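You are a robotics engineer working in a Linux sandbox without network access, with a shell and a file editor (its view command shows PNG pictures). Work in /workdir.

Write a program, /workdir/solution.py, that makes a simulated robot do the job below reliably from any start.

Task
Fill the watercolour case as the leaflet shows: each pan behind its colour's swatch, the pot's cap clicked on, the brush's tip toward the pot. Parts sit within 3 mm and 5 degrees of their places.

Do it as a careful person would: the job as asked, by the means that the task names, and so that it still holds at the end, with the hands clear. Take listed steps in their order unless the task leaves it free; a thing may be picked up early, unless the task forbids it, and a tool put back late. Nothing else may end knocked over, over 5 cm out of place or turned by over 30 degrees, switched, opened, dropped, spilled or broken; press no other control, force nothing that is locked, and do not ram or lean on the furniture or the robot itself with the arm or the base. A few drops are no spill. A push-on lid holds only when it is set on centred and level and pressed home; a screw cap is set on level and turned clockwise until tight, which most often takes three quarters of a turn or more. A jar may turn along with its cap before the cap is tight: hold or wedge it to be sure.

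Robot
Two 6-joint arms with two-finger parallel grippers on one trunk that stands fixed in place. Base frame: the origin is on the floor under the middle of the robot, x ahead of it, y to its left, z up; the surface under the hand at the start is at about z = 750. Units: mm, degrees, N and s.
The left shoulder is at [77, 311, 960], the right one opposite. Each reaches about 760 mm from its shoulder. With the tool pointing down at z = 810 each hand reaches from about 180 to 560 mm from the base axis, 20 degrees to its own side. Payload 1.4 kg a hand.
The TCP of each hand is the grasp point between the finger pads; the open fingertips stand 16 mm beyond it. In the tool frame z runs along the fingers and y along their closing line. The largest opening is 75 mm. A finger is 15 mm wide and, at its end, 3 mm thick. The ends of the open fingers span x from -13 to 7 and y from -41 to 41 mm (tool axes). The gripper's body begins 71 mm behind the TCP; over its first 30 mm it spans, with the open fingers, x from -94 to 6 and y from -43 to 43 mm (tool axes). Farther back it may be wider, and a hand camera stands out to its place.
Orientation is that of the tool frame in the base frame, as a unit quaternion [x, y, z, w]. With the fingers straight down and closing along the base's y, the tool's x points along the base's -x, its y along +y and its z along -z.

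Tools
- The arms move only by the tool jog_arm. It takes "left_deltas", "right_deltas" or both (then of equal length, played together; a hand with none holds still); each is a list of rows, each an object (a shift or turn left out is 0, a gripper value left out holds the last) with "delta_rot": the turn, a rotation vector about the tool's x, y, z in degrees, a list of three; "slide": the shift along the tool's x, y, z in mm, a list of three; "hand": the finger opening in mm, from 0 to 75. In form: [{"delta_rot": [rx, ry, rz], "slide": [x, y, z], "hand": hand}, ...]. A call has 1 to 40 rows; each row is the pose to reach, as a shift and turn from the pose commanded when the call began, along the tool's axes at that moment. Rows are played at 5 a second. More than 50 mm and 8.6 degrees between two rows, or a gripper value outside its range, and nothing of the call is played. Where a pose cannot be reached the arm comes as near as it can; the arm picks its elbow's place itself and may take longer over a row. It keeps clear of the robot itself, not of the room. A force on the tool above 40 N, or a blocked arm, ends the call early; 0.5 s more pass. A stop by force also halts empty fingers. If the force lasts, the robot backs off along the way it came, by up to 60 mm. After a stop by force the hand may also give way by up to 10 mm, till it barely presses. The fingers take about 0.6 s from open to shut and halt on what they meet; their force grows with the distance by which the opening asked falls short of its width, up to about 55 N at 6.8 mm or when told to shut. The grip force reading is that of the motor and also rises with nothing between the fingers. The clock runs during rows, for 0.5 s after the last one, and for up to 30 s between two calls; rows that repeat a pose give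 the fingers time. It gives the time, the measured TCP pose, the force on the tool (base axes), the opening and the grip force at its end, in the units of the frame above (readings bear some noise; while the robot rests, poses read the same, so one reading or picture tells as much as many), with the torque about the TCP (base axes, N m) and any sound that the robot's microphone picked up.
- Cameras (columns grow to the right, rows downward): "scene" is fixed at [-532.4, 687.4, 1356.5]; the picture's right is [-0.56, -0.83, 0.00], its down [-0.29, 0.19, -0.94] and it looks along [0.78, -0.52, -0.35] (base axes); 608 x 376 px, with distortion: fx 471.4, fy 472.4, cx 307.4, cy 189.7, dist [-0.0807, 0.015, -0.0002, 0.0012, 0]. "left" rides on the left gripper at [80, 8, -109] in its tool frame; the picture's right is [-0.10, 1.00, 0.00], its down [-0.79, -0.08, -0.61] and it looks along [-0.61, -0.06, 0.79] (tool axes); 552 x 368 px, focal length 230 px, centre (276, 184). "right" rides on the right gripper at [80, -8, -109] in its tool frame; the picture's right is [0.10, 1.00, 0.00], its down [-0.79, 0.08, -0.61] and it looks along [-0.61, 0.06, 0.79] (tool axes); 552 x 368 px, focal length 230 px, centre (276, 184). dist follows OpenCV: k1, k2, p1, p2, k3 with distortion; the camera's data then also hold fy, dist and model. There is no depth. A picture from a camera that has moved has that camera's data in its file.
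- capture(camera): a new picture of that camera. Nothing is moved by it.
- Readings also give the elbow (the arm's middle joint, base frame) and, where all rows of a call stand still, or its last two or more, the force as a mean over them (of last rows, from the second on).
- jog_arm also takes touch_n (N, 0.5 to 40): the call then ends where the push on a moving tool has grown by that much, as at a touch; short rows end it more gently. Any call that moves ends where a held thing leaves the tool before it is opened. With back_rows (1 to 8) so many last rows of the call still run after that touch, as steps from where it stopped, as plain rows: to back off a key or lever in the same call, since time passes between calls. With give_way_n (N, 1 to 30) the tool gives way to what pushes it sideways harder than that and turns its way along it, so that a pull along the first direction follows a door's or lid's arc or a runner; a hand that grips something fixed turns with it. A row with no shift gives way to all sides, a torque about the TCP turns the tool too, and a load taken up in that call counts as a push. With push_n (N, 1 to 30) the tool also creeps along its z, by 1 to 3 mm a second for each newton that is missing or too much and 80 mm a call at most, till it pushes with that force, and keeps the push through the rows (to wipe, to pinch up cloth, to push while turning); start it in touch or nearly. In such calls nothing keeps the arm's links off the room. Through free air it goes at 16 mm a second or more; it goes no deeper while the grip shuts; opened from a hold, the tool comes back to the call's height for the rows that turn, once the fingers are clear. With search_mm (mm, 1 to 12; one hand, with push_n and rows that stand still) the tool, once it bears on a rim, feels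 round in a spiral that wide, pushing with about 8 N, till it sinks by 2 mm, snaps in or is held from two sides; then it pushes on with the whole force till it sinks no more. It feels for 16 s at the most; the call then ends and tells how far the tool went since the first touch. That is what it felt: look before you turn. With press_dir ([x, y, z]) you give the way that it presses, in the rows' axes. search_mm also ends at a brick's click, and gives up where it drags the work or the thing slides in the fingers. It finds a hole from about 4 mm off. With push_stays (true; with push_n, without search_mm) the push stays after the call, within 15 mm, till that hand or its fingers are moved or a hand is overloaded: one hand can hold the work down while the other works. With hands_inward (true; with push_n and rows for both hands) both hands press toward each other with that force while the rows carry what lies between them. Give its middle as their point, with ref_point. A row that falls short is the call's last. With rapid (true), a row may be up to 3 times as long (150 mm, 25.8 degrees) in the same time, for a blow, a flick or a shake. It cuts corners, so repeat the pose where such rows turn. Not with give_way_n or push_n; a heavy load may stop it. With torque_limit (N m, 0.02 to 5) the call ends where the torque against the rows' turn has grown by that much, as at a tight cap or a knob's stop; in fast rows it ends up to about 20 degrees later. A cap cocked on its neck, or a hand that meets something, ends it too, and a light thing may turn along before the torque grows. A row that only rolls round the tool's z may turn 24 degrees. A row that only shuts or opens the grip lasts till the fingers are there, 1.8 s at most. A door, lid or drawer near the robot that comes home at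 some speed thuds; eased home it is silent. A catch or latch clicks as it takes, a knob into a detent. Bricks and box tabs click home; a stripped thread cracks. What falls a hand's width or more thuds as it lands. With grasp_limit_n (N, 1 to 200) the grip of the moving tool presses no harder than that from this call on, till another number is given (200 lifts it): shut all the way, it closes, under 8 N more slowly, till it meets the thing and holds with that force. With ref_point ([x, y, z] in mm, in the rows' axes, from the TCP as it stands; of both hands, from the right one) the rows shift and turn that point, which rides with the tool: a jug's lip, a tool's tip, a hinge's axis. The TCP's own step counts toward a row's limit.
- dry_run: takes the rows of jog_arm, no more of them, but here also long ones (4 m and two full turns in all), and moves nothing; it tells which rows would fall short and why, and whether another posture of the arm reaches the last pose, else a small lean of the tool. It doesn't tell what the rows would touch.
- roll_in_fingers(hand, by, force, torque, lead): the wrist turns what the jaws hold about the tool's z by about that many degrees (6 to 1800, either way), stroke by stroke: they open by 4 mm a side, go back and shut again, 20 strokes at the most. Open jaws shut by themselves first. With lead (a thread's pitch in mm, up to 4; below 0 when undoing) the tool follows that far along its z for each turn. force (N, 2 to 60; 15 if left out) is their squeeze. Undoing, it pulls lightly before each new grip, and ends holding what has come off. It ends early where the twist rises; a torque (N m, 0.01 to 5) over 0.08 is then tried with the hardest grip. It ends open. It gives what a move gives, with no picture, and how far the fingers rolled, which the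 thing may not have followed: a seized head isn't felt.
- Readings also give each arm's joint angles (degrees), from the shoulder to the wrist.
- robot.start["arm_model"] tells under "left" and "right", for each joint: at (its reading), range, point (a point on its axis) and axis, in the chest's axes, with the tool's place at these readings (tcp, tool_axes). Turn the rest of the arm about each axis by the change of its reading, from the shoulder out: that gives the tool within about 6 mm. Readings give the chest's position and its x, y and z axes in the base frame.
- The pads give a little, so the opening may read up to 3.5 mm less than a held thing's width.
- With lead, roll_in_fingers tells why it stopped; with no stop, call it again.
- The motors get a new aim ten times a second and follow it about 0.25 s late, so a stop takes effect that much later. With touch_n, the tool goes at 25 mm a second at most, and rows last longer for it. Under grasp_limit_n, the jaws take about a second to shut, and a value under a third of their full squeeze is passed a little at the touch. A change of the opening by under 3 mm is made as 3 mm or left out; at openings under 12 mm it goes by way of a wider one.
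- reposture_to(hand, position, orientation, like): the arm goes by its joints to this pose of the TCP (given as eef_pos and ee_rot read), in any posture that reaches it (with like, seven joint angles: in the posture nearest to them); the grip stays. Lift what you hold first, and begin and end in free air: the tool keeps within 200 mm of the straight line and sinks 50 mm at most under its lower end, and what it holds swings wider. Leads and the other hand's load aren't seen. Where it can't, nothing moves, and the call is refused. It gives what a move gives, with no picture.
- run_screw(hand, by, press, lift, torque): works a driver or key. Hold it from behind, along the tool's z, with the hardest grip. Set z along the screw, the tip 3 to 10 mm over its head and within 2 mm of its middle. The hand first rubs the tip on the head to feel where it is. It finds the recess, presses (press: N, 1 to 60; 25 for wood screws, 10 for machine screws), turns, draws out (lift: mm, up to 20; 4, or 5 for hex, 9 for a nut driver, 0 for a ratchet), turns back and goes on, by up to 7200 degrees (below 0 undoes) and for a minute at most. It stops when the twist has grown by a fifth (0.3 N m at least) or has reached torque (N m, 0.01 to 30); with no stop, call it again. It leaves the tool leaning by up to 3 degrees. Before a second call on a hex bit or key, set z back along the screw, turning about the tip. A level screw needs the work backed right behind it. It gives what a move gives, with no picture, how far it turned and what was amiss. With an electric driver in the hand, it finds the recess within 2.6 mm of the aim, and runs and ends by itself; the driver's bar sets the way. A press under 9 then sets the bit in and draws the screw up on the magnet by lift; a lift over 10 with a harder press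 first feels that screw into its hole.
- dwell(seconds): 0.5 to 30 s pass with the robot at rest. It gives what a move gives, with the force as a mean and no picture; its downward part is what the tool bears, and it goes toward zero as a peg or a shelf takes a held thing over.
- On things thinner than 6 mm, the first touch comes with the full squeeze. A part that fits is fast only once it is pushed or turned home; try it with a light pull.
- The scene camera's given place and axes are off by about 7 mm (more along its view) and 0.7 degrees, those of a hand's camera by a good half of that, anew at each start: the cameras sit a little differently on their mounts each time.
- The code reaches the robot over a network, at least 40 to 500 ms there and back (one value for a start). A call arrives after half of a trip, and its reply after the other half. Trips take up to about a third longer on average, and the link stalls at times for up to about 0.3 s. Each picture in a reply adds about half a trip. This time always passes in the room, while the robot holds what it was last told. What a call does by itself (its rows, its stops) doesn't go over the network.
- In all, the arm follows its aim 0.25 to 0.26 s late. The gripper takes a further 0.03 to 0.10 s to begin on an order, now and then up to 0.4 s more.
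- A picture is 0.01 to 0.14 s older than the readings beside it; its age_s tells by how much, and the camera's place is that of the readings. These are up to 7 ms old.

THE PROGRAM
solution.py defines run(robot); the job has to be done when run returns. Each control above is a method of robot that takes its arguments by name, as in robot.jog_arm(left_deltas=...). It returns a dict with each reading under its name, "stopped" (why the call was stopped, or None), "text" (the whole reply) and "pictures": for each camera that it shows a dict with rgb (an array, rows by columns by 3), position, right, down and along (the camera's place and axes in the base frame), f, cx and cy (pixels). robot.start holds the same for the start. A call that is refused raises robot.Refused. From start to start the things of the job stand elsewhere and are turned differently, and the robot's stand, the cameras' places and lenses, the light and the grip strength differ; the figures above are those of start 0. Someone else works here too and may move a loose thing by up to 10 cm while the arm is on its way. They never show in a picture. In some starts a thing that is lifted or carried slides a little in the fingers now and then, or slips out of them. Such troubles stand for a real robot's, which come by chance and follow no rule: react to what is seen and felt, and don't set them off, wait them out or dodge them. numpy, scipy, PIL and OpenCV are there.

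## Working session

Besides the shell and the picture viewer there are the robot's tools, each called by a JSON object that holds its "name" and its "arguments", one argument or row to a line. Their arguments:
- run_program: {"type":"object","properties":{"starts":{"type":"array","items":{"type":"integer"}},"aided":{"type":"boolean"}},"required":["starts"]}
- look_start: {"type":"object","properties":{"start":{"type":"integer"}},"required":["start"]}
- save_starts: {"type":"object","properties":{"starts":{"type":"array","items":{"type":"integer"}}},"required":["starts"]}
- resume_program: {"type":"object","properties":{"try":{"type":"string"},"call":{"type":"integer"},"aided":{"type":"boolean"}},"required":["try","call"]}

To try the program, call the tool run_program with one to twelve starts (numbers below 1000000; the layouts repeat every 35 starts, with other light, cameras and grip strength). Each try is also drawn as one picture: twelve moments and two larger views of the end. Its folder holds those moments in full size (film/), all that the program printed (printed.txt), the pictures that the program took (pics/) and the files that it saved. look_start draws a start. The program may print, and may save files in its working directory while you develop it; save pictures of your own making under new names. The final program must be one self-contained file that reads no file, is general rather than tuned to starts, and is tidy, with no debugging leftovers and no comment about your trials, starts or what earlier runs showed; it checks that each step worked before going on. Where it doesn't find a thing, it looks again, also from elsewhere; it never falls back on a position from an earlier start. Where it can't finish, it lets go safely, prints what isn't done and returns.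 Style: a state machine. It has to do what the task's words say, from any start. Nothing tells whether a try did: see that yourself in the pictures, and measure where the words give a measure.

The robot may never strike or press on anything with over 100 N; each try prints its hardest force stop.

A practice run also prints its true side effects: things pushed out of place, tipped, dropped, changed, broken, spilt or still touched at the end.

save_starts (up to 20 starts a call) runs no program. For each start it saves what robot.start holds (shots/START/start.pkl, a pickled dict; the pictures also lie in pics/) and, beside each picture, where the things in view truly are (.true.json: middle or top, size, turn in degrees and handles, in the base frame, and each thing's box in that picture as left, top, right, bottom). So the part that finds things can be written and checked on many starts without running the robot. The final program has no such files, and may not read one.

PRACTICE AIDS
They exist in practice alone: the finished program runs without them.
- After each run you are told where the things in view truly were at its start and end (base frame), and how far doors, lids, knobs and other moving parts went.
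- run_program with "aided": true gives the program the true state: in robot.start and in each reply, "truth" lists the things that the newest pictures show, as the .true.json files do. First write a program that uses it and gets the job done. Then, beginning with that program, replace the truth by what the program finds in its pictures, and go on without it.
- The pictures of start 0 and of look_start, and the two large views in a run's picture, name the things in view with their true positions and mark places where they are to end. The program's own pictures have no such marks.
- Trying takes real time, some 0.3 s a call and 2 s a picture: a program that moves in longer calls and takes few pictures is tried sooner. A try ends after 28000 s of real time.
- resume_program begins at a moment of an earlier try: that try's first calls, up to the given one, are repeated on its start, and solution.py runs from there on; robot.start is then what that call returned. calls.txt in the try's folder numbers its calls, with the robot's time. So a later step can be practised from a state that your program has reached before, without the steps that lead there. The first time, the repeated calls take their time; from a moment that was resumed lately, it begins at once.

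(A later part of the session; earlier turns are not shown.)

```bash
cd /workdir; ls; wc -l src/*; cat build.sh; cat src/a_geometry.py src/b_vision.py
```

```text
__pycache__
ba0.py
build.sh
case1.py
crop.py
e1.py
e2.py
e3.py
ed.py
explib.py
fing0.py
fing1.py
kerr.py
kfit.py
kin.py
lib.py
mont.py
pic.py
pics
replay.py
runs
s.sh
shots
show.py
solution.py
src
src_v1
src_v2
start0
tmp
vis0.py
vis1.py
  128 src/a_geometry.py
  190 src/b_vision.py
  426 src/c_models.py
  193 src/d_arm.py
  303 src/e_world.py
  508 src/f_job.py
  123 src/z_dev.py
 1871 total
#!/bin/sh
# build.sh final | build.sh 'OPT.update(...)'
cd /workdir
cat src/a_geometry.py src/b_vision.py src/c_models.py src/d_arm.py src/e_world.py src/f_job.py > solution.py
if [ "$1" != final ]; then cat src/z_dev.py >> solution.py; echo "$1" >> solution.py; fi
python -m py_compile solution.py
"""Fills the watercolour case: twelve pans, the water pot, its cap and the brush.

The hand cameras do all the measuring. Each arm is calibrated against the case
as it works, and every part is steered into its place by sight.

Units are mm and degrees; poses are 4 x 4 matrices. The case's frame lies in the
middle of its floor, x away from the robot, y to the left.
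"""
import enum
import itertools
from collections import Counter, namedtuple

import cv2
import numpy as np
from scipy.ndimage import gaussian_filter1d
from scipy.optimize import least_squares, linear_sum_assignment
from scipy.spatial import ConvexHull
from scipy.spatial.transform import Rotation

RAD = np.pi / 180
X, Y, Z = np.eye(3)


# ---------------------------------------------------------------- geometry

def unit(v):
    v = np.asarray(v, float)
    return v / (np.linalg.norm(v, axis=-1, keepdims=True) + 1e-12)


def rotation(vector):
    return cv2.Rodrigues(np.asarray(vector, float) * RAD)[0]


def pose(position=(0, 0, 0), axes=np.eye(3)):
    T = np.eye(4)
    T[:3, :3], T[:3, 3] = axes, position
    return T


def turn(vector):
    return pose(axes=rotation(vector))


def inverse(T):
    return np.linalg.inv(T)


def apply(T, points):
    return np.asarray(points, float) @ T[:3, :3].T + T[:3, 3]


def twist(x):
    """The pose of a shift x[:3] and a rotation vector x[3:]."""
    return pose(x[:3], rotation(x[3:]))


def untwist(T):
    return np.r_[T[:3, 3], Rotation.from_matrix(T[:3, :3]).as_rotvec() / RAD]


def gap(A, B):
    """The shift and turn from A to B, along the world's axes."""
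    return untwist(pose(B[:3, 3] - A[:3, 3], B[:3, :3] @ A[:3, :3].T))


def nudged(T, x):
    """The pose whose `gap` from T is x."""
    return pose(T[:3, 3] + x[:3], rotation(x[3:]) @ T[:3, :3])


def distance(A, B):
    return np.linalg.norm(A[:3, 3] - B[:3, 3])


def raised(T, height):
    return pose(Z * height) @ T


def heading(T):
    return np.arctan2(T[1, 0], T[0, 0]) / RAD


def tilt(T):
    return np.arccos(np.clip(T[2, 2], -1, 1)) / RAD


def levelled(T, height=None):
    x, y, z = T[:3, 3]
    return pose((x, y, z if height is None else height), rotation(Z * heading(T)))


def leaning(pitch):
    """Tool axes with the camera toward -x and the fingers pitched toward +x."""
    return turn(Y * (180 - pitch))


class Solid:
    """A convex body, which hides things and is kept clear of."""

    def __init__(self, corners, spacing=6):
        self.corners = np.asarray(corners, float)
        hull = ConvexHull(self.corners)
        planes = np.unique(hull.equations.round(5), axis=0)
        self.normals, self.offsets = planes[:, :3], planes[:, 3]
        links = {pair for face in hull.simplices for pair in itertools.combinations(sorted(face), 2)}
        ends = [self.corners[list(pair)] for pair in links]
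        self.skin = np.vstack([np.linspace(a, b, 2 + int(np.linalg.norm(b - a) / spacing)) for a, b in ends])

    def clearance(self, points):
        return (points @ self.normals.T + self.offsets).max(axis=1)

    def hides(self, eye, points, margin):
        rays = points - eye
        rate = rays @ self.normals.T + 1e-9
        crossing = (margin - self.normals @ eye - self.offsets) / rate
        enter = np.where(rate < 0, crossing, 0).max(axis=1)
        leave = np.where(rate > 0, crossing, 1).min(axis=1)
        return (enter < leave) & (enter < 1 - (2 + 2 * margin) / np.linalg.norm(rays, axis=1))


def box(xs, ys, zs, spacing=6):
    return Solid(list(itertools.product(xs, ys, zs)), spacing)


def drum(radius, height, x=0, y=0):
    angles = np.arange(0, 360, 30) * RAD
    return Solid([(x + radius * np.cos(a), y + radius * np.sin(a), z) for a in angles for z in (0, height)], 15)


# ---------------------------------------------------------------- edges in pictures

BRIGHTER, DARKER, ANY = (1, 1, 1), (-1, -1, -1), (0, 0, 0)
Fit = namedtuple("Fit", "pose quality support score")


def edge(points, along, outward, change, weight=1.0, sure=True, rim=0.0, play=0.15):
    """Rows of edge samples. `change` is how the colour goes on crossing outward, `rim` the width of a
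    thin bright band that begins there, `play` how far the true edge may be from the model's.
    `sure` samples always show, so they tell how good a fit is."""
    rows = np.empty((len(points), 16))
    rows[:, 0:3], rows[:, 3:6], rows[:, 6:9] = points, along, outward
    rows[:, 9:12], rows[:, 12:16] = unit(change), (weight, sure, rim, play)
    return rows


def line(a, b, count, outward, *look, **options):
    a, b = np.asarray(a, float), np.asarray(b, float)
    shares = (np.arange(count)[:, None] + 0.5) / count
    return edge(a + shares * (b - a), unit(b - a), outward, *look, **options)


def rectangle(centre, half_x, half_y, spacing, *look, **options):
    sides = []
    for out, along, depth, half in ((X, Y, half_x, half_y - 1.5), (Y, X, half_y, half_x - 1.5)):
        for sign in (1, -1):
            middle = np.asarray(centre) + sign * depth * out
            count = max(2, round(2 * half / spacing))
            sides.append(line(middle - half * along, middle + half * along, count, sign * out, *look, **options))
    return np.vstack(sides)


def circle(centre, radius, *look, facing=None, outward=None, count=40, **options):
    """A level circle, or the half of it that faces a direction."""
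    angles = np.arange(count) * 2 * np.pi / count
    radial = np.c_[np.cos(angles), np.sin(angles), np.zeros(count)]
    if facing is not None:
        radial = radial[radial @ unit(facing * (X + Y)) > 0.15]
    return edge(np.asarray(centre) + radius * radial, np.cross(Z, radial),
                radial if outward is None else outward, *look, **options)


def flanks(eye, lower, upper, count, *look, **options):
    """The two outlines of a round body along z, between two (radius, z) rings."""
    (r0, z0), (r1, z1) = lower, upper
    away = max(np.hypot(*eye[:2]), r0 + r1)
    swing = np.arccos(np.clip((r0 + (r1 - r0) * (eye[2] - z0) / (z1 - z0)) / away, -0.9, 0.9))
    angles = np.arctan2(eye[1], eye[0]) + np.array([swing, -swing])
    radial = np.c_[np.cos(angles), np.sin(angles), np.zeros(2)]
    return np.vstack([line(r0 * d + z0 * Z, r1 * d + z1 * Z, count, d, *look, **options) for d in radial])


def moved(T, edges):
    R = T[:3, :3].T
    return np.c_[apply(T, edges[:, :3]), edges[:, 3:6] @ R, edges[:, 6:9] @ R, edges[:, 9:]]


class View:
    """A hand camera's picture, with the poses of the camera and the tool."""

    def __init__(self, picture, cast, tool, mount, opening):
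        self.image = cv2.GaussianBlur((picture["rgb"] / cast).astype(np.float32), (0, 0), 0.6)
        self.focal = picture["f"]
        self.centre = np.array([picture["cx"], picture["cy"]]) - 0.5
        self.tool, self.mount, self.opening = tool, mount, opening
        self.anchored = False

    @property
    def camera(self):
        return self.tool @ self.mount

    def hand(self):
        return [(self.tool @ T, solid) for T, solid in hand_solids(self.opening)]

    def pixels(self, local):
        return self.focal * local[..., :2] / np.maximum(local[..., 2:], 5) + self.centre

    def project(self, points):
        return self.pixels(apply(inverse(self.camera), points))

    def rays(self, pixels):
        return unit(np.c_[(pixels - self.centre) / self.focal, np.ones(len(pixels))]) @ self.camera[:3, :3].T

    def on_plane(self, pixels, height):
        rays, eye = self.rays(pixels), self.camera[:3, 3]
        return eye + rays * (height - eye[2]) / np.minimum(rays[:, 2:], -0.05)

    def shows(self, points, screens, margin=0.8):
        """Which points lie in the picture and behind none of the screens."""
        seen = (np.abs(self.project(points) - self.centre) < self.centre - 4).all(axis=1)
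        for T, solid in screens:
            back = inverse(T)
            seen[seen] = ~solid.hides(apply(back, self.camera[:3, 3]), apply(back, points[seen]), margin)
        return seen

    def sample(self, pixels):
        return cv2.remap(self.image, pixels.astype(np.float32), None, cv2.INTER_LINEAR,
                         borderMode=cv2.BORDER_REPLICATE)

    def profiles(self, edges, steps):
        """For each edge sample: its pixel, its normal in the picture, the pixels to a mm along that,
        and how much the colour changes in the expected way at each step along it."""
        spots = self.project(edges[:, :3])
        along = unit(self.project(edges[:, :3] + 0.1 * edges[:, 3:6]) - spots)
        normals = along[:, ::-1] * (-1, 1)
        scale = 10 * ((self.project(edges[:, :3] + 0.1 * edges[:, 6:9]) - spots) * normals).sum(axis=1)
        normals *= np.where(scale < 0, -1, 1)[:, None]
        track = spots[:, None] + steps[:, None] * normals[:, None]
        rise = sum(self.sample(track + k * along[:, None] + normals[:, None] / 2)
                   - self.sample(track + k * along[:, None] - normals[:, None] / 2) for k in (-1, 0, 1)) / 3
        change = edges[:, 9:12]
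        return spots, normals, np.abs(scale), np.where(
            change.any(axis=1)[:, None], np.einsum("nsc,nc->ns", rise, change), np.linalg.norm(rise, axis=2))

    def vote(self, edges, reach):
        """Like `match`, but with one shift in the picture for all samples."""
        spots, normals, _, rise = self.profiles(edges, np.arange(-reach, reach + 1.0))
        gain = np.sqrt(np.clip(gaussian_filter1d(rise, 1), 0, 60)) * edges[:, 12:13]
        shifts = np.array([shift for shift in itertools.product(range(-reach, reach + 1), repeat=2)
                           if np.hypot(*shift) <= reach])
        scores = np.take_along_axis(gain, np.round(normals @ shifts.T).astype(int) + reach, axis=1).sum(axis=0)
        best = (scores * (1 - 0.1 * np.hypot(*shifts.T) / reach)).argmax()
        return normals, spots + shifts[best], np.full(len(edges), 20)

    def match(self, edges, reach):
        """For each edge sample: its normal in the picture, the best edge along it, and its strength."""
        steps = np.arange(-reach - 0.5, reach + 5.5, 0.5)
        spots, normals, scale, rise = self.profiles(edges, steps)
        before, here, after, steps = rise[:, :-2], rise[:, 1:-1], rise[:, 2:], steps[1:-1]
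        peaks = (here >= before) & (here > after) & (here > 6) & (steps <= reach)
        scores = peaks * np.sqrt(np.abs(here)) * np.exp(-0.5 * (steps / reach) ** 2)
        best = np.arange(len(edges)), scores.argmax(axis=1)
        a, b, c = before[best], here[best], after[best]
        offsets = steps[best[1]] + np.clip(0.25 * (a - c) / np.minimum(a - 2 * b + c, -1e-6), -1, 1)
        strength = b * peaks[best]

        # Blur pushes a thin rim's two edges apart, the weaker one the farther.
        widths, beyond = edges[:, 14:15] * scale[:, None], steps - offsets[:, None]
        fall = np.maximum(-here, 0) * ((widths > 0) & (beyond > 0) & (beyond < widths + 3.5))
        excess = (fall ** 3 * (beyond - widths)).sum(axis=1) / ((fall ** 3).sum(axis=1) + 1e-6)
        excess = np.minimum(excess, np.maximum(3 - widths[:, 0], 0.3))
        offsets += excess * fall.max(axis=1) / (fall.max(axis=1) + strength + 1e-6)
        return normals, spots + offsets[:, None] * normals, strength


def fit(views, edges_from, guess, slack, search=0, reaches=(4, 3, 2, 2), pivot=None, screens=View.hand):
    """The pose near `guess` at which a model's edges lie on those in the pictures.

    `slack` holds the standard deviations about the guess, along and about the axes of `pivot` (the
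    guess's own, if none is given). The model is first sought as a whole, within `search` pixels."""
    pivot = guess if pivot is None else pivot
    stiffness = np.diag(1 / np.square(np.asarray(slack, float)))
    T, models = guess, []
    for view in views:
        edges = edges_from(view, apply(inverse(T), view.camera[:3, 3]))
        seen = view.shows(apply(T, edges[:, :3]), screens(view))
        if seen.sum() > 5:
            models.append((view, edges[seen], edges[:, 13].sum()))
    if not models:
        return Fit(guess, 0.0, 0.0, 0.0)
    for find, reach in [(View.vote, search)] * (search > 0) + [(View.match, reach) for reach in reaches]:
        matches = [find(view, moved(T, edges), reach) for view, edges, _ in models]
        scale = np.clip(reach / 4, 0.4, 2)
        for _ in range(3):
            offset = untwist(inverse(pivot) @ T @ inverse(guess) @ pivot)
            normal, pull, agreeing, score = stiffness.copy(), stiffness @ offset, 0, 0
            for (view, edges, _), (normals, targets, strength) in zip(models, matches):
                points, to_camera = apply(inverse(pivot) @ T, edges[:, :3]), inverse(view.camera) @ pivot
                local = apply(to_camera, points)
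                errors = ((view.pixels(local) - targets) * normals).sum(axis=1)
                depth = np.maximum(local[:, 2:], 5)
                slope = np.c_[normals, -(normals * local[:, :2]).sum(axis=1) / depth[:, 0]] * view.focal / depth
                slope = slope @ to_camera[:3, :3]
                slope = np.c_[slope, np.cross(points, slope) * RAD]
                play = edges[:, 15] * view.focal / depth[:, 0]
                weights = edges[:, 12] ** 2 * np.minimum(strength / 20, 1) / (scale ** 2 + play ** 2 + errors ** 2) / 4
                normal += slope.T @ (slope * weights[:, None])
                pull += slope.T @ (errors * weights)
                agreeing += edges[(strength > 0) & (np.abs(errors) < np.hypot(0.7, play)), 13].sum()
                score += edges[:, 12] @ (np.minimum(strength / 20, 1) / (1 + errors ** 2 / (0.5 + play ** 2)))
            T = pivot @ twist(-np.linalg.solve(normal, pull)) @ inverse(pivot) @ T
    in_sight = sum(edges[:, 13].sum() for _, edges, _ in models)
    return Fit(twist(untwist(T)), agreeing / max(in_sight, 1), agreeing / max(count for _, _, count in models),
               score / sum(edges[:, 12].sum() for _, edges, _ in models))


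def best_fit(results):
    return max(results, key=lambda result: result.score)
```

```bash
cd /workdir; cat src/c_models.py
```

```text
# ---------------------------------------------------------------- the hand

FINGERTIP = np.array([1.3, 0, 15.5])      # middle of the fingers' ends, in the tool's frame
FINGER_BACK = ((2.75, 15.5), (5.16, 1.5), (7.86, -12.5), (12.2, -22.5), (20.5, -42.5))   # (thickness, z)
FINGER_FLARE = ((-3.4, 15.7), (-23.4, -3.1), (-43.4, -27.0), (-58.4, -43.6))             # (x, z)
FINGER_FRONT = 6.1


def finger_face(z):
    return 0.05 * (15.5 - z) - 0.29


def finger_solids(side):
    sections = [[(FINGER_FRONT, finger_face(z), z), (FINGER_FRONT, back, z),
                 (flare, finger_face(z), z), (flare, finger_face(z) + 3, z)]
                for z, back, flare in ((15.5, 2.75, -3.4), (-12.5, 7.9, -31.3), (-44, 21, -58.4), (-62, 21, -58.4))]
    return [Solid(np.array(a + b) * (1, side, 1), spacing)
            for a, b, spacing in zip(sections, sections[1:], (4, 8, 12))]


FINGERS = {side: finger_solids(side) for side in (1, -1)}
PALM = box((-94, 6), (-44, 44), (-101, -62), 12)
CAMERA_BODY = box((55, 105), (-30, 30), (-135, -95), 12)


def hand_solids(opening):
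    fingers = [(pose(Y * side * opening / 2), solid) for side in (1, -1) for solid in FINGERS[side]]
    return fingers + [(np.eye(4), PALM)]


def hand_points(opening):
    return np.vstack([apply(T, solid.skin) for T, solid in hand_solids(opening)] + [CAMERA_BODY.skin])


def finger_edges(view, eye):
    edges, opening = [], view.opening
    for side in (1, -1):
        back = [(FINGER_FRONT, side * (opening / 2 + t), z) for t, z in FINGER_BACK]
        flare = [(x, side * (opening / 2 + finger_face(z)), z) for x, z in FINGER_FLARE]
        edges += [line(a, b, 6, side * Y, BRIGHTER) for a, b in zip(back, back[1:])]
        edges += [line(a, b, 6, -side * Y, BRIGHTER) for a, b in zip(flare, flare[1:])]
        end = np.array(back[0]) - side * Y * 1.4
        edges.append(line(end - 0.4 * Y, end + 0.4 * Y, 3, Z, BRIGHTER))
    return np.vstack(edges)


def camera_mount(side):
    along = unit((-0.6095, -0.0598 * side, 0.7905))
    down = unit(np.cross(along, (-0.0977 * side, 0.9952, 0)))
    return pose((80, 8 * side, -108.8), np.transpose([np.cross(down, along), down, along]))


# ---------------------------------------------------------------- the case

MAT, TABLE = -8.6, -18.6                  # heights in the case's frame
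PAINTS = {                                # in the leaflet's order: back row, then front row, from the left
    "yellow": (238, 226, 70), "beige": (214, 188, 138), "orange": (240, 142, 62), "red": (220, 55, 52),
    "pink": (238, 130, 190), "purple": (122, 58, 165), "blue": (75, 100, 205), "teal": (70, 188, 188),
    "green": (98, 166, 72), "brown": (128, 84, 66), "grey": (135, 146, 160), "black": (55, 55, 58)}
SWATCHES = {name: np.array([-7.7 if i < 6 else -77.6, 113.08 - 32.06 * (i % 6), 0]) for i, name in enumerate(PAINTS)}
SWATCH_HUES = {"yellow": (56, 9, 0.35), "red": (0, 10, 0.5), "pink": (328, 16, 0.2), "purple": (278, 20, 0.3),
               "blue": (228, 16, 0.3), "teal": (178, 22, 0.25), "green": (103, 25, 0.25)}   # hue, spread, saturation
POCKET_FROM_SWATCH = X * 31.65
RING = np.array([25.7, -101.2, 0])
BRUSH_SEAT = np.array([70, -8.5, 17.4])
MAT_FRONT = -125
GROUND = [box((MAT_FRONT, 300), (-500, 500), (TABLE, MAT), 1000),
          box((-600, 600), (-900, 900), (TABLE - 50, TABLE), 1000)]
WHITE, WOOD = np.array([225, 225, 220]), np.array([185, 135, 85])
CASE_X, CASE_Y, FRAME_WIDTH, FRAME_TOP = 91.95, 140.1, 5.7, 5.55
SWATCH_EDGES = np.vstack([rectangle(SWATCHES[name], 5.22, 12.9, 3.5, WHITE - paint) for name, paint in PAINTS.items()])
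CASE_FLOOR = box((-CASE_X, CASE_X), (-CASE_Y, CASE_Y), (MAT, 0), 100)
CASE_FRAME = (
    [box((s * CASE_X, s * (CASE_X - FRAME_WIDTH)), (-CASE_Y, CASE_Y), (0, FRAME_TOP), 100) for s in (1, -1)]
    + [box((-CASE_X, CASE_X), (s * CASE_Y, s * (CASE_Y - FRAME_WIDTH)), (0, FRAME_TOP), 100) for s in (1, -1)])
CASE_FITTINGS = (
    [box((x - 24, x + 24), (-65, 131), (0, 5), 100) for x in (24, -46)]
    + [drum(24.1, 10, *RING[:2]), drum(27, 8, -44, -102)]
    + [box((58, 82), (y - 3, y + 3), (0, 22)) for y in (49, -41)]
    + [box((62, 78), (y - 2, y + 2), (0, 21)) for y in (89, -106)])


def case_edges(eye):
    edges = [SWATCH_EDGES, circle(RING + 10 * Z, 24.1, DARKER, weight=0.6, sure=False)]
    for out, depth, half in ((X, CASE_X, CASE_Y), (-X, CASE_X, CASE_Y), (Y, CASE_Y, CASE_X), (-Y, CASE_Y, CASE_X)):
        inner, along = depth - FRAME_WIDTH, np.cross(Z, out) * (half - 8)
        shade = (-1, -0.8, -0.5)
        strips = [(depth, FRAME_TOP, -Z, shade) if eye @ out > depth else (depth, FRAME_TOP, out, (-1, 0, 1))]
        if eye @ out < inner:
            strips += [(inner, 0, -out, BRIGHTER), (inner, FRAME_TOP, -Z, shade)]
        else:
            strips += [(inner, FRAME_TOP, -out, WHITE - WOOD)]
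        for reach, height, outward, change in strips:
            middle = reach * out + height * Z
            edges.append(line(middle - along, middle + along, 30, outward, change, 0.4))
    return np.vstack(edges)


def colour_cast(view, case):
    """The tint that the case's white floor has in a picture."""
    grid = apply(case, list(itertools.product(np.linspace(-80, 80, 17), np.linspace(-130, 130, 27), [0])))
    colours = view.sample(view.project(grid[view.shows(grid, view.hand())])[None])[0] + 1
    return np.median(colours / colours.mean(axis=1, keepdims=True), axis=0)


def swatch_spots(view):
    """Names and pixels of the patches that have a swatch's hue."""
    hue, saturation, value = cv2.split(cv2.cvtColor(view.image / 255, cv2.COLOR_RGB2HSV))
    spots = []
    for name, (middle, spread, least) in SWATCH_HUES.items():
        mask = (np.abs((hue - middle + 180) % 360 - 180) < spread) & (saturation > least) & (value > 0.2)
        _, _, stats, centres = cv2.connectedComponentsWithStats(mask.astype(np.uint8))
        steep = view.rays(centres[1:])[:, 2] < -0.35 if len(centres) > 1 else []
        patches = sorted((k + 1 for k in np.flatnonzero(steep)), key=lambda k: -stats[k, 4])
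        spots += [(name, centres[k]) for k in patches[:5] if stats[k, 4] >= 10]
    return spots


def guess_case(view):
    """A rough pose of the case from the pattern of its swatches, or None."""
    spots = swatch_spots(view)
    if len(spots) < 4:
        return None
    names, pixels = np.array([s[0] for s in spots]), np.array([s[1] for s in spots])
    model = np.array([SWATCHES[name] for name in names])
    rays = view.rays(pixels)
    seen, printed = (rays[:, :2] / -rays[:, 2:]) @ (1, 1j), model[:, :2] @ (1, 1j)
    best, most = None, 2.8
    for a, b in itertools.combinations(range(len(spots)), 2):
        scale = (printed[a] - printed[b]) / (seen[a] - seen[b] + 1e-9)
        if 40 < abs(scale) < 450:
            misses = np.abs(printed[a] + scale * (seen - seen[a]) - printed)
            score = sum(max(0, 1 - misses[names == name].min() / 25) for name in set(names))
            if score > most:
                best, most = (scale, printed[a] - scale * seen[a], misses), score
    if best is None:
        return None
    scale, foot, misses = best
    used = [k for k in range(len(spots)) if misses[k] < 25 and misses[k] == misses[names == names[k]].min()]
    eye = pose(view.camera[:3, 3])
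    first = turn(-Z * np.angle(scale) / RAD) @ pose((-foot.real, -foot.imag, -abs(scale)))

    def errors(x):
        return np.r_[(view.project(apply(eye @ twist(x) @ first, model[used])) - pixels[used]).ravel(), x[3:5] / 3]

    return eye @ twist(least_squares(errors, np.zeros(6), loss="cauchy", f_scale=2, max_nfev=40).x) @ first


# ---------------------------------------------------------------- the parts

Grip = namedtuple("Grip", "pose width cost")
PITCHES = (6, 12, 18, 24, 29, 34)


def grip_at(point, width, pitch, yaw=0, cost=0):
    """A way to hold a part: the tool's pose in its frame, with the fingers' ends at `point`."""
    return Grip(pose(point) @ turn(Z * yaw) @ leaning(pitch) @ pose(-FINGERTIP), width, cost + pitch / 10)


def flat_regions(view):
    smooth = cv2.GaussianBlur(view.image, (0, 0), 0.7)
    slope = np.sqrt((cv2.Sobel(smooth, -1, 1, 0) ** 2 + cv2.Sobel(smooth, -1, 0, 1) ** 2).sum(axis=2)) / 8
    return [slope < limit for limit in (3, 6, 12)]


class Pan:
    """Origin in the middle of its bottom, x along its length."""
    width, height, face = 27, 18, 18
    lengths, widths = (29, 46), (17, 32)
    rim, lies_at, squeeze, least_quality = 5, (0,), 20, 0.88
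    symmetries, spin = [np.eye(4), turn(Z * 180)], np.zeros(3)
    solid = box((-20, 20), (-13.5, 13.5), (0, 18))
    middle, half, overturned = Z * 9, np.array([20, 13.6, 9]), pose(Z * 18) @ turn(X * 180)
    paint, rim_level = np.array([18.85, 12.35, 0]), 17.4
    regions = staticmethod(flat_regions)

    def __init__(self, colour):
        self.off_paint = WHITE - colour

    def top_edges(self, eye, spacing=1.5, play=0.15):
        """The paint stands a little proud of the white rim, and hides its far side from a low eye."""
        edges = []
        for out in (X, Y, -X, -Y):
            depth, along = self.paint @ abs(out), np.cross(Z, out) * (self.paint - 1.5)
            behind = (depth - eye @ out) / max(eye[2] - self.face, 1)
            rim = 1.15 - max(behind, 0) * (self.face - self.rim_level)
            middle = depth * out + Z * (self.face if behind > 0 else self.rim_level)
            edges.append(line(middle - along, middle + along, round(2 * np.linalg.norm(along) / spacing), out,
                              self.off_paint if rim > 0.6 else ANY, rim=max(rim, 0), play=play))
        return np.vstack(edges)

    def edges(self, view, eye):
        edges, facing = [self.top_edges(eye)], lambda out: eye @ out > self.half @ abs(out)
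        for out in filter(facing, (X, Y, -X, -Y)):
            middle, across = self.half * out, np.cross(Z, out)
            along = across * (self.half - 2)
            edges.append(line(middle - along, middle + along, 12, -Z, ANY, 0.7, sure=False))
            for side in (across, -across):
                if not facing(side):
                    corner = middle + self.half * side
                    edges.append(line(corner + 2 * Z, corner + 16 * Z, 12, side, ANY, sure=False))
        return np.vstack(edges)

    def tumbled_edges(self, view, eye):
        paint_shows = eye[2] > self.face + 0.5 * np.hypot(*eye[:2])
        return self.edges(view, eye) if paint_shows else self.box_edges(view, eye)

    def box_edges(self, view, eye):
        edges = []
        for near, far in itertools.permutations((X, Y, Z, -X, -Y, -Z), 2):
            over_near, over_far = ((eye - self.middle) @ out - self.half @ abs(out) for out in (near, far))
            if near @ far == 0 and over_near > max(over_far, 0):
                middle, along = self.middle + self.half * (near + far), np.cross(near, far) * (self.half - 2)
                edges.append(line(middle - along, middle + along, 12, far, ANY, play=0.5))
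        return np.vstack(edges)

    def faces(self):
        """The corners of each kind of face, clockwise as seen from outside."""
        corners = np.array([(1, 1, 1), (1, -1, 1), (-1, -1, 1), (-1, 1, 1)])
        faces = [np.roll(corners, shift, axis=1) * self.half + self.middle for shift in range(3)]
        faces = [corners * self.paint + Z * self.face] + faces[1:] + [apply(self.overturned, face) for face in faces]
        return [np.roll(face, first, axis=0) for face in faces for first in (0, 1)]

    def seeds(self, outline):
        return [outline]

    def grips(self):
        return ([grip_at(Z * 11.8, self.width, pitch) for pitch in PITCHES]
                + [grip_at(Z * 8, 40, pitch, 90, cost=2) for pitch in PITCHES + (40,)])

    def turning_grips(self):
        """Grips from all sides, to roll a pan about its length or its width."""
        return [Grip(pose(self.middle) @ turn(Z * yaw) @ leaning(pitch) @ pose(2 * Z - FINGERTIP), width, 0)
                for yaw, width in ((90, 40), (0, self.width)) for pitch in range(0, 360, 8)]

    def turning_poses(self):
        """Ways to set a pan down, the best first: it then tips onto its bottom, its side, its end or its paint."""
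        rolls = [X * 30, Y * 35, X * 0, X * 42, Y * 50, X * 105, X * 114, X * 90, Y * 90, X * 180]
        return [turn(Z * 90 * (roll[1] == 0)) @ turn(sign * roll) for roll in rolls for sign in (1, -1)]

    def at_rest(self, T):
        """The pose into which a pan tips that is set down on an edge."""
        down = -T[2, :3]
        axis = np.abs(down / self.half).argmax()
        pivot = apply(T, self.middle + self.half * np.sign(down.round(1)))
        tipping = Rotation.align_vectors([-Z], [T[:3, axis] * np.sign(down[axis])])[0]
        return pose(pivot, tipping.as_matrix()) @ pose(-pivot) @ T


class Pot:
    """Origin in the middle of its bottom."""
    width, height, face = 40, 43, 43
    lengths, widths = (25, 42), (22, 38)
    rim, lies_at, squeeze, least_quality = 10, (0,), 25, 0.88
    symmetries, spin = [turn(Z * yaw) for yaw in range(0, 360, 15)], Z
    solid = drum(20, 43)

    def regions(self, view):
        grey = view.image.mean(axis=2)
        closed = cv2.morphologyEx(grey, cv2.MORPH_CLOSE, np.ones((51, 51), np.uint8))
        return [grey < share * closed for share in (0.45, 0.65)]

    def edges(self, view, eye):
        return np.vstack([circle(Z * 43, 15.6, BRIGHTER, count=72, rim=1.8),
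                          circle(Z * 0, 20, BRIGHTER, facing=eye, weight=0.4, sure=False),
                          flanks(eye, (20, 3), (20, 32), 10, ANY, weight=0.7, sure=False)])

    def seeds(self, outline):
        return [outline]

    def grips(self):
        return [grip_at(Z * 24, self.width, pitch) for pitch in PITCHES + (40,)]


class Cap:
    """Origin in the middle of its open underside."""
    width, height, face = 43, 14, 9
    lengths, widths = (40, 85), (36, 52)
    rim, lies_at, squeeze, least_quality = 7, (0,), 30, 0.88
    symmetries, spin = Pot.symmetries, Z
    solid = drum(21.5, 14)
    off_blue = (1, 0.3, -0.9)

    def regions(self, view):
        red, _, blue = cv2.split(view.image)
        return [blue > share * red + 8 for share in (1.15, 1.5)]

    def edges(self, view, eye):
        top, below_chamfer = (circle(Z * z, radius, self.off_blue, count=72) for radius, z in ((19.8, 14), (21.2, 12.5)))
        outward = (eye - below_chamfer[:, :3]) * below_chamfer[:, 6:9]
        side_shows, chamfer_shows = outward.sum(axis=1) > 0, outward.sum(axis=1) + eye[2] - 12.5 > 0
        foot = circle(Z * 0, 21.2, self.off_blue, facing=eye, count=72)
        faint = circle(Z * 0, 21.2, ANY, facing=eye, count=72, weight=0.5, sure=False)
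        before_pot = foot[:, 6:9] @ unit(eye * (X + Y)) > 0.6
        return np.vstack([top[~chamfer_shows], below_chamfer[chamfer_shows & ~side_shows],
                          foot[~before_pot], faint[before_pot],
                          flanks(eye, (21.2, 1), (21.2, 12), 5, self.off_blue)])

    def seeds(self, outline):
        return [outline]

    def grips(self):
        return [grip_at(Z * (2.5 + 4.8 * np.sin(pitch * RAD)), self.width, pitch) for pitch in PITCHES + (40,)]


class Brush:
    """Origin in the middle of its axis, x toward its tip."""
    width, height, face = 10, 5, 0
    lengths, widths = (110, 160), (7, 28)
    rim, lies_at, squeeze, least_quality = 10, (5.6, 18), 40, 0.7
    stands = [box((x - 3, x + 3), (-12, 12), (-18, 4.5)) for x in (-57.5, 32.5)]
    symmetries, spin = [turn(X * roll) for roll in range(-56, 57, 8)], X
    solid = box((-93.5, 93.5), (-5, 5), (-5, 5))
    off_red = (-0.6, 1, -0.3)
    lying = turn(Y * 90)

    def regions(self, view):
        red, green, blue = cv2.split(view.image)
        return [(0.6 * red + 0.3 * blue - green > least) & (red > blue) for least in (0, 15)]

    def edges(self, view, eye):
        eye = apply(inverse(self.lying), eye)
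        return moved(self.lying, np.vstack([
            flanks(eye, (3.05, -93), (4.87, -68), 6, self.off_red, play=0.4),
            flanks(eye, (4.87, -68), (4.87, 39), 22, self.off_red, 0.7, play=0.4),
            flanks(eye, (6.1, 69), (5.3, 77), 2, BRIGHTER, play=0.3),
            flanks(eye, (5.3, 77), (3.7, 85), 3, BRIGHTER, play=0.3),
            flanks(eye, (3.7, 85), (0.5, 93), 2, BRIGHTER, play=0.3),
            circle(Z * -93.5, 3, self.off_red, facing=eye * np.sign(eye[2] + 93.5), outward=-Z, count=16),
            circle(Z * 41, 5, self.off_red, facing=eye, outward=Z, count=20),
            circle(Z * 63, 5, DARKER, facing=eye, outward=Z, count=20)]))

    def seeds(self, outline):
        return [outline @ turn(Z * yaw) @ pose(X * 26) for yaw in (0, 180)]

    def grips(self):
        """With the best of them the camera sees both ends of the brush."""
        return [grip_at((x, 0, -4), self.width, pitch, yaw, cost=abs(x + 19) / 30 + yaw / 360 - pitch / 20)
                for x in (-70, -33, -19, -5, 12) for pitch in (4, 14, 24, 30) for yaw in (0, 180)]


PANS = {name: Pan(colour) for name, colour in PAINTS.items()}
PAN, POT, CAP, BRUSH = Pan(np.zeros(3)), Pot(), Cap(), Brush()


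def alike(shape, T, other):
    """Of the poses in which a part looks as it does at T, the one that is turned least from another."""
    T = max((T @ S for S in shape.symmetries), key=lambda T: np.trace(T[:3, :3].T @ other[:3, :3]))
    return T @ turn(untwist(inverse(T) @ other)[3:] * shape.spin)


def locate(views, shape, guess, slack, search=0, **options):
    """Fits a part. The brush's long edges hold it only sideways, so it is tried at several points along them."""
    starts = [guess @ pose(X * slide) for slide in ((0, 2, -2, 4, -4) if shape is BRUSH else (0,))]
    result = best_fit(fit(views, shape.edges, T, slack, reach, **options) for T in starts for reach in {0, search})
    return result._replace(pose=alike(shape, result.pose, guess))


def departure(shape, T, other):
    """How the corners of a part at T are shifted from those of the part at another pose."""
    return apply(alike(shape, T, other), shape.solid.corners) - apply(other, shape.solid.corners)


def likelier(shape, level, askew, margin):
    """Of a level fit and a free one, the free one only if it is clearly better and stands clearly higher."""
    rise = departure(shape, askew.pose, level.pose)[:, 2].max()
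    return askew if rise > 3.5 and askew.score > level.score + margin else level


def underside(shape, T):
    return apply(T, shape.solid.corners)[:, 2].min()


def patches(view, shape):
    """The outlines, in pixels, of the patches in a picture that might be a face of the shape."""
    halo = np.array([(1, 0), (-1, 0), (0, 1), (0, -1)]) * (1.5 if isinstance(shape, Pan) else 0.3)
    for mask in shape.regions(view):
        contours, family = cv2.findContours(mask.astype(np.uint8), cv2.RETR_CCOMP, cv2.CHAIN_APPROX_NONE)
        for k, contour in enumerate(contours):
            if family[0, k, 3] < 0 and 30 < len(contour) < 900:
                hull = cv2.convexHull((cv2.convexHull(contour) + halo).reshape(-1, 2).astype(np.float32))[:, 0]
                if (cv2.contourArea(contour) > 0.6 * cv2.contourArea(cv2.convexHull(contour))
                        and view.rays(hull)[:, 2].max() < -0.25):
                    yield hull


def outlines(view, shape, height):
    """Poses of the patches in a picture that are about as large as the shape's face at that height."""
    found = []
    for pixels in patches(view, shape):
        (x, y), (a, b), angle = cv2.minAreaRect(view.on_plane(pixels, height)[:, :2].astype(np.float32))
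        T = pose((x, y, height - shape.face), rotation(Z * (angle if a > b else angle + 90)))
        if (shape.lengths[0] < max(a, b) < shape.lengths[1] and shape.widths[0] < min(a, b) < shape.widths[1]
                and all(distance(T, other) > 2.5 for other in found)):
            found.append(T)
    return found


def corner_rays(view):
    """The rays to the corners of each four-cornered patch in a picture, clockwise."""
    rays = []
    for hull in patches(view, PAN):
        quad = cv2.approxPolyN(hull, 4).reshape(-1, 2).astype(np.float32)
        area = cv2.contourArea(quad, oriented=True)
        if len(quad) == 4 and cv2.contourArea(hull) > 0.85 * abs(area):
            rays.append(view.rays(quad if area > 0 else quad[::-1]))
    return np.reshape(rays, (-1, 4, 3))


def tumbled_poses(first, second):
    """Poses of a pan at which one of its faces would lie on a patch that two pictures show."""
    def sides(corners):
        return np.linalg.norm(corners - np.roll(corners, 1, axis=-2), axis=-1)

    ours, theirs = corner_rays(first)[:, None], corner_rays(second)
    theirs = np.concatenate([np.roll(theirs, k, axis=1) for k in range(4)])
    eye, base, across = first.camera[:3, 3], gap(first.camera, second.camera)[:3], np.cross(ours, theirs)
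    ranges = (np.cross(base, theirs) * across).sum(axis=-1) / (np.square(across).sum(axis=-1) + 1e-9)
    quads = (eye + ours * ranges[..., None])[(np.abs(unit(across) @ base) < 4).all(axis=-1)]
    for face in PAN.faces():
        for quad in quads[(np.abs(sides(quads) - sides(face)) < 6).all(axis=-1)]:
            axes, miss = Rotation.align_vectors(quad - quad.mean(axis=0), face - face.mean(axis=0))
            if miss < 8:
                yield pose(quad.mean(axis=0), axes.as_matrix()) @ pose(-face.mean(axis=0))
```

```bash
cd /workdir; cat src/d_arm.py
```

```text
# ---------------------------------------------------------------- an arm

class Trouble(Exception):
    """A step did not go as planned."""


class Arm:
    """An arm's motion in the world's frame. Its readings are off, so it carries a model
    of their errors (joint offsets and a shift of its base), fitted to sightings of the case."""

    JOINTS = [0, 1, 3, 4, 5, 6]
    STRAIGHTEST_ELBOW, LONGEST_REACH, TRUNK_FRONT = 22, 620, 195
    WRIST, HEEL = (-44, 0, -180), (-110, 0, -110)
    ERROR_SPREAD = np.array([6, 3, 3, 3, 3, 3, 25, 25, 25])
    SIGHTING_SPREAD = np.array([0.8, 0.8, 0.8, 0.2, 0.2, 0.2])

    def __init__(self, robot, name):
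        self.robot, self.name, self.side = robot, name, 1 if name == "left" else -1
        model = robot.start["arm_model"][name]
        chest = pose(robot.start["chest position"], np.transpose(robot.start["chest axes"]))
        self.zero, self.limits, points, axes = (np.array(model[key], float)[self.JOINTS]
                                                for key in ("at", "range", "point", "axis"))
        self.limits[2, 0] = self.STRAIGHTEST_ELBOW
        self.points, self.axes = apply(chest, points), unit(axes @ chest[:3, :3].T)
        self.tool_at_zero = twist(untwist(chest @ pose(model["tcp"], np.transpose(model["tool_axes"]))))
        self.mount, self.cast = camera_mount(self.side), np.ones(3)
        self.error, self.trim, self.sightings = np.zeros(9), np.eye(4), []
        self.parked, self.measured, self.gripping, self.heard_snap = True, False, False, False
        self.take_readings(robot.start)

    def chain(self, joints):
        """The tool's pose at these joint angles, and its Jacobian."""
        T, points, axes = np.eye(4), [], []
        for point, axis, angle in zip(self.points, self.axes, joints - self.zero):
            points.append(T[:3, :3] @ point + T[:3, 3])
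            axes.append(T[:3, :3] @ axis)
            R = rotation(axis * angle)
            T = T @ pose(point - R @ point, R)
        T = T @ self.tool_at_zero
        return T, np.vstack([np.cross(axes, T[:3, 3] - points).T * RAD, np.transpose(axes)])

    def invert(self, T, joints):
        weights, last = np.array([1, 1, 1, 4, 4, 4]), np.inf
        for _ in range(40):
            reached, jacobian = self.chain(joints)
            miss, A = gap(reached, T) * weights, jacobian * weights[:, None]
            size = np.linalg.norm(miss)
            if size < 0.02 or abs(last - size) < 0.002 * size:
                break
            step = np.linalg.solve(A.T @ A + 0.02 * np.eye(6), A.T @ miss)
            joints, last = joints + step * min(1, 25 / np.abs(step).max()), size
            joints[2] = max(joints[2], self.STRAIGHTEST_ELBOW - 5)
        return joints, size < 0.3

    def predict(self, joints):
        return pose(self.error[6:]) @ self.chain(joints + self.error[:6])[0]

    @property
    def tool(self):
        return self.trim @ self.predict(self.joints)

    @property
    def practised(self):
        return len(self.sightings) >= 3

    def solve(self, T):
        """The joint readings for a pose of the tool, and how many degrees they have to spare."""
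        near_trunk = apply(T, [self.mount[:3, 3], self.HEEL])[:, 0].min() < self.TRUNK_FRONT
        T = pose(-self.error[6:]) @ T
        if near_trunk or np.linalg.norm(apply(T, self.WRIST) - self.points[1]) > self.LONGEST_REACH:
            return self.joints, -np.inf
        joints, reached = self.invert(T, np.array([20, 50, 70, 50, 90, 0.0]))
        joints = joints - self.error[:6]
        spare = np.minimum(joints - self.limits[:, 0], self.limits[:, 1] - joints)
        spare[2] /= 3
        return joints, spare.min() if reached else -np.inf

    def sighted(self, tool, exact):
        """Takes in where the tool was seen to be."""
        if exact:
            self.sightings = [(joints, T) for joints, T in self.sightings if np.abs(joints - self.joints).max() > 4]
            self.sightings.append((self.joints, tool))
            for _ in range(3):
                rows, misses = [np.diag(1 / self.ERROR_SPREAD)], [-self.error / self.ERROR_SPREAD]
                for joints, T in self.sightings:
                    jacobian = np.c_[self.chain(joints + self.error[:6])[1], np.eye(6, 3)]
                    rows.append(jacobian / self.SIGHTING_SPREAD[:, None])
                    misses.append(gap(self.predict(joints), T) / self.SIGHTING_SPREAD)
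                self.error = self.error + np.linalg.lstsq(np.vstack(rows), np.concatenate(misses), rcond=None)[0]
        self.trim = tool @ inverse(self.predict(self.joints))

    def take_readings(self, reply):
        name = self.name
        self.reading = pose(reply[name + "_eef_pos"], Rotation.from_quat(reply[name + "_ee_rot"]).as_matrix())
        self.joints = self.invert(self.reading, np.array(reply[name + "_joint angles"], float)[self.JOINTS])[0]
        self.opening = reply[name + "_grip_width"]

    def listen(self, reply):
        self.heard_snap |= any(sound in str(reply.get("heard")) for sound in ("snap", "click"))

    def jog(self, rows, **options):
        try:
            reply = self.robot.jog_arm(**{self.name + "_deltas": rows}, **options)
        except self.robot.Refused as refusal:
            raise Trouble(refusal) from None
        self.take_readings(reply)
        self.listen(reply)
        if reply["stopped"] and "touch_n" not in options:
            raise Trouble(reply["stopped"])
        return reply

    def follow(self, stops, pace, opening=None):
        """Goes through poses given as the arm reads them, by at most `pace` a row."""
        poses = [self.reading]
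        for stop in stops:
            last, step = poses[-1], untwist(inverse(poses[-1]) @ stop)
            count = 1 + int(max(np.linalg.norm(step[:3]) / pace, np.linalg.norm(step[3:]) / 7))
            poses += [last @ twist(step * (k + 1) / count) for k in range(count)]
        poses += poses[-1:] * 2
        hand = {} if opening is None else {"hand": float(opening)}
        for first in range(0, len(poses) - 1, 24):
            steps = [untwist(inverse(poses[first]) @ T) for T in poses[first + 1:first + 25]]
            self.jog([{"slide": step[:3].tolist(), "delta_rot": step[3:].tolist(), **hand} for step in steps])

    def joints_for(self, T):
        joints, spare = self.solve(inverse(self.trim) @ T)
        if spare < -1:
            raise Trouble("out of reach")
        return joints

    def move(self, T, pace=10, opening=None):
        """A short, straight move."""
        self.follow([self.chain(self.joints_for(T))[0]], pace, opening)

    def lift(self, height, pace=10):
        """Goes straight up, as far as the arm reaches. An open finger that lies under a part draws back first."""
        if not self.gripping and abs(self.tool[2, 1]) > 0.2:
            self.move(self.tool @ pose(-Z * 14), pace)
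        for share in (1, 0.7, 0.4):
            if self.solve(inverse(self.trim) @ raised(self.tool, share * height))[1] > -1:
                return self.move(raised(self.tool, share * height), pace)
        self.move(self.tool @ pose(-Z * height), pace)

    def travel(self, T, headroom, pace, opening=None):
        """A long move. `headroom` tells by how much a pose on the way has to be raised."""
        self.trim, self.parked = np.eye(4), False
        start, joints = self.tool, self.joints_for(T)
        count = 2 + int(max(distance(start, T) / 20, np.abs(joints - self.joints).max() / 5))
        shares = np.linspace(0, 1, count)
        route = [self.joints + share * (joints - self.joints) for share in shares]
        poses = [self.predict(joints) for joints in route]
        rises = np.array([start[2, 3] + share * (T[2, 3] - start[2, 3]) - P[2, 3] for share, P in zip(shares, poses)])
        extra = np.pad([headroom(raised(P, rise)) for P, rise in zip(poses, rises)], 1)
        rises += np.max([extra[:-2], extra[1:-1], extra[2:]], axis=0)
        stops = [raised(self.chain(joints)[0], rise) for joints, rise in zip(route, rises)]
        self.follow(stops + [self.chain(joints)[0]], pace, opening)

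    def push_down(self, force):
        """Presses down. The soft wrist would make a leaning hand slide ahead, so the push aims behind."""
        down = unit(-Z - 0.6 * self.tool[:3, 2] * (X + Y)) @ self.tool[:3, :3]
        if force <= 30:
            self.jog([{"slide": [0, 0, 0]}] * 8, push_n=force, press_dir=down.tolist())
        else:
            self.jog([{"slide": (down * depth).tolist()} for depth in range(1, 16)], touch_n=force - 30)

    def open(self, opening):
        self.gripping = False
        self.jog([{"hand": float(opening)}] * 2)

    def shut(self, force):
        self.gripping = True
        self.jog([{"hand": 0.0}] * 3, grasp_limit_n=force)

    def capture(self):
        reply = self.robot.capture(camera=self.name)
        self.listen(reply)
        return View(reply["pictures"][self.name], self.cast, self.tool, self.mount, self.opening)

    def measure_mount(self):
        """Finds where the camera sits on the hand, from the fingers' outlines."""
        views = []
        for opening in (14, 40, 75):
            self.open(opening)
            views.append(self.capture())
        tool = views[0].tool
        for view in views:
            view.tool = tool
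        result = fit(views, finger_edges, tool, (4, 4, 4, 0.3, 0.3, 0.3), reaches=(20, 14, 8, 4, 3, 2),
                     screens=lambda view: [])
        if result.quality > 0.5:
            self.mount, self.measured = inverse(result.pose) @ tool @ self.mount, True
```

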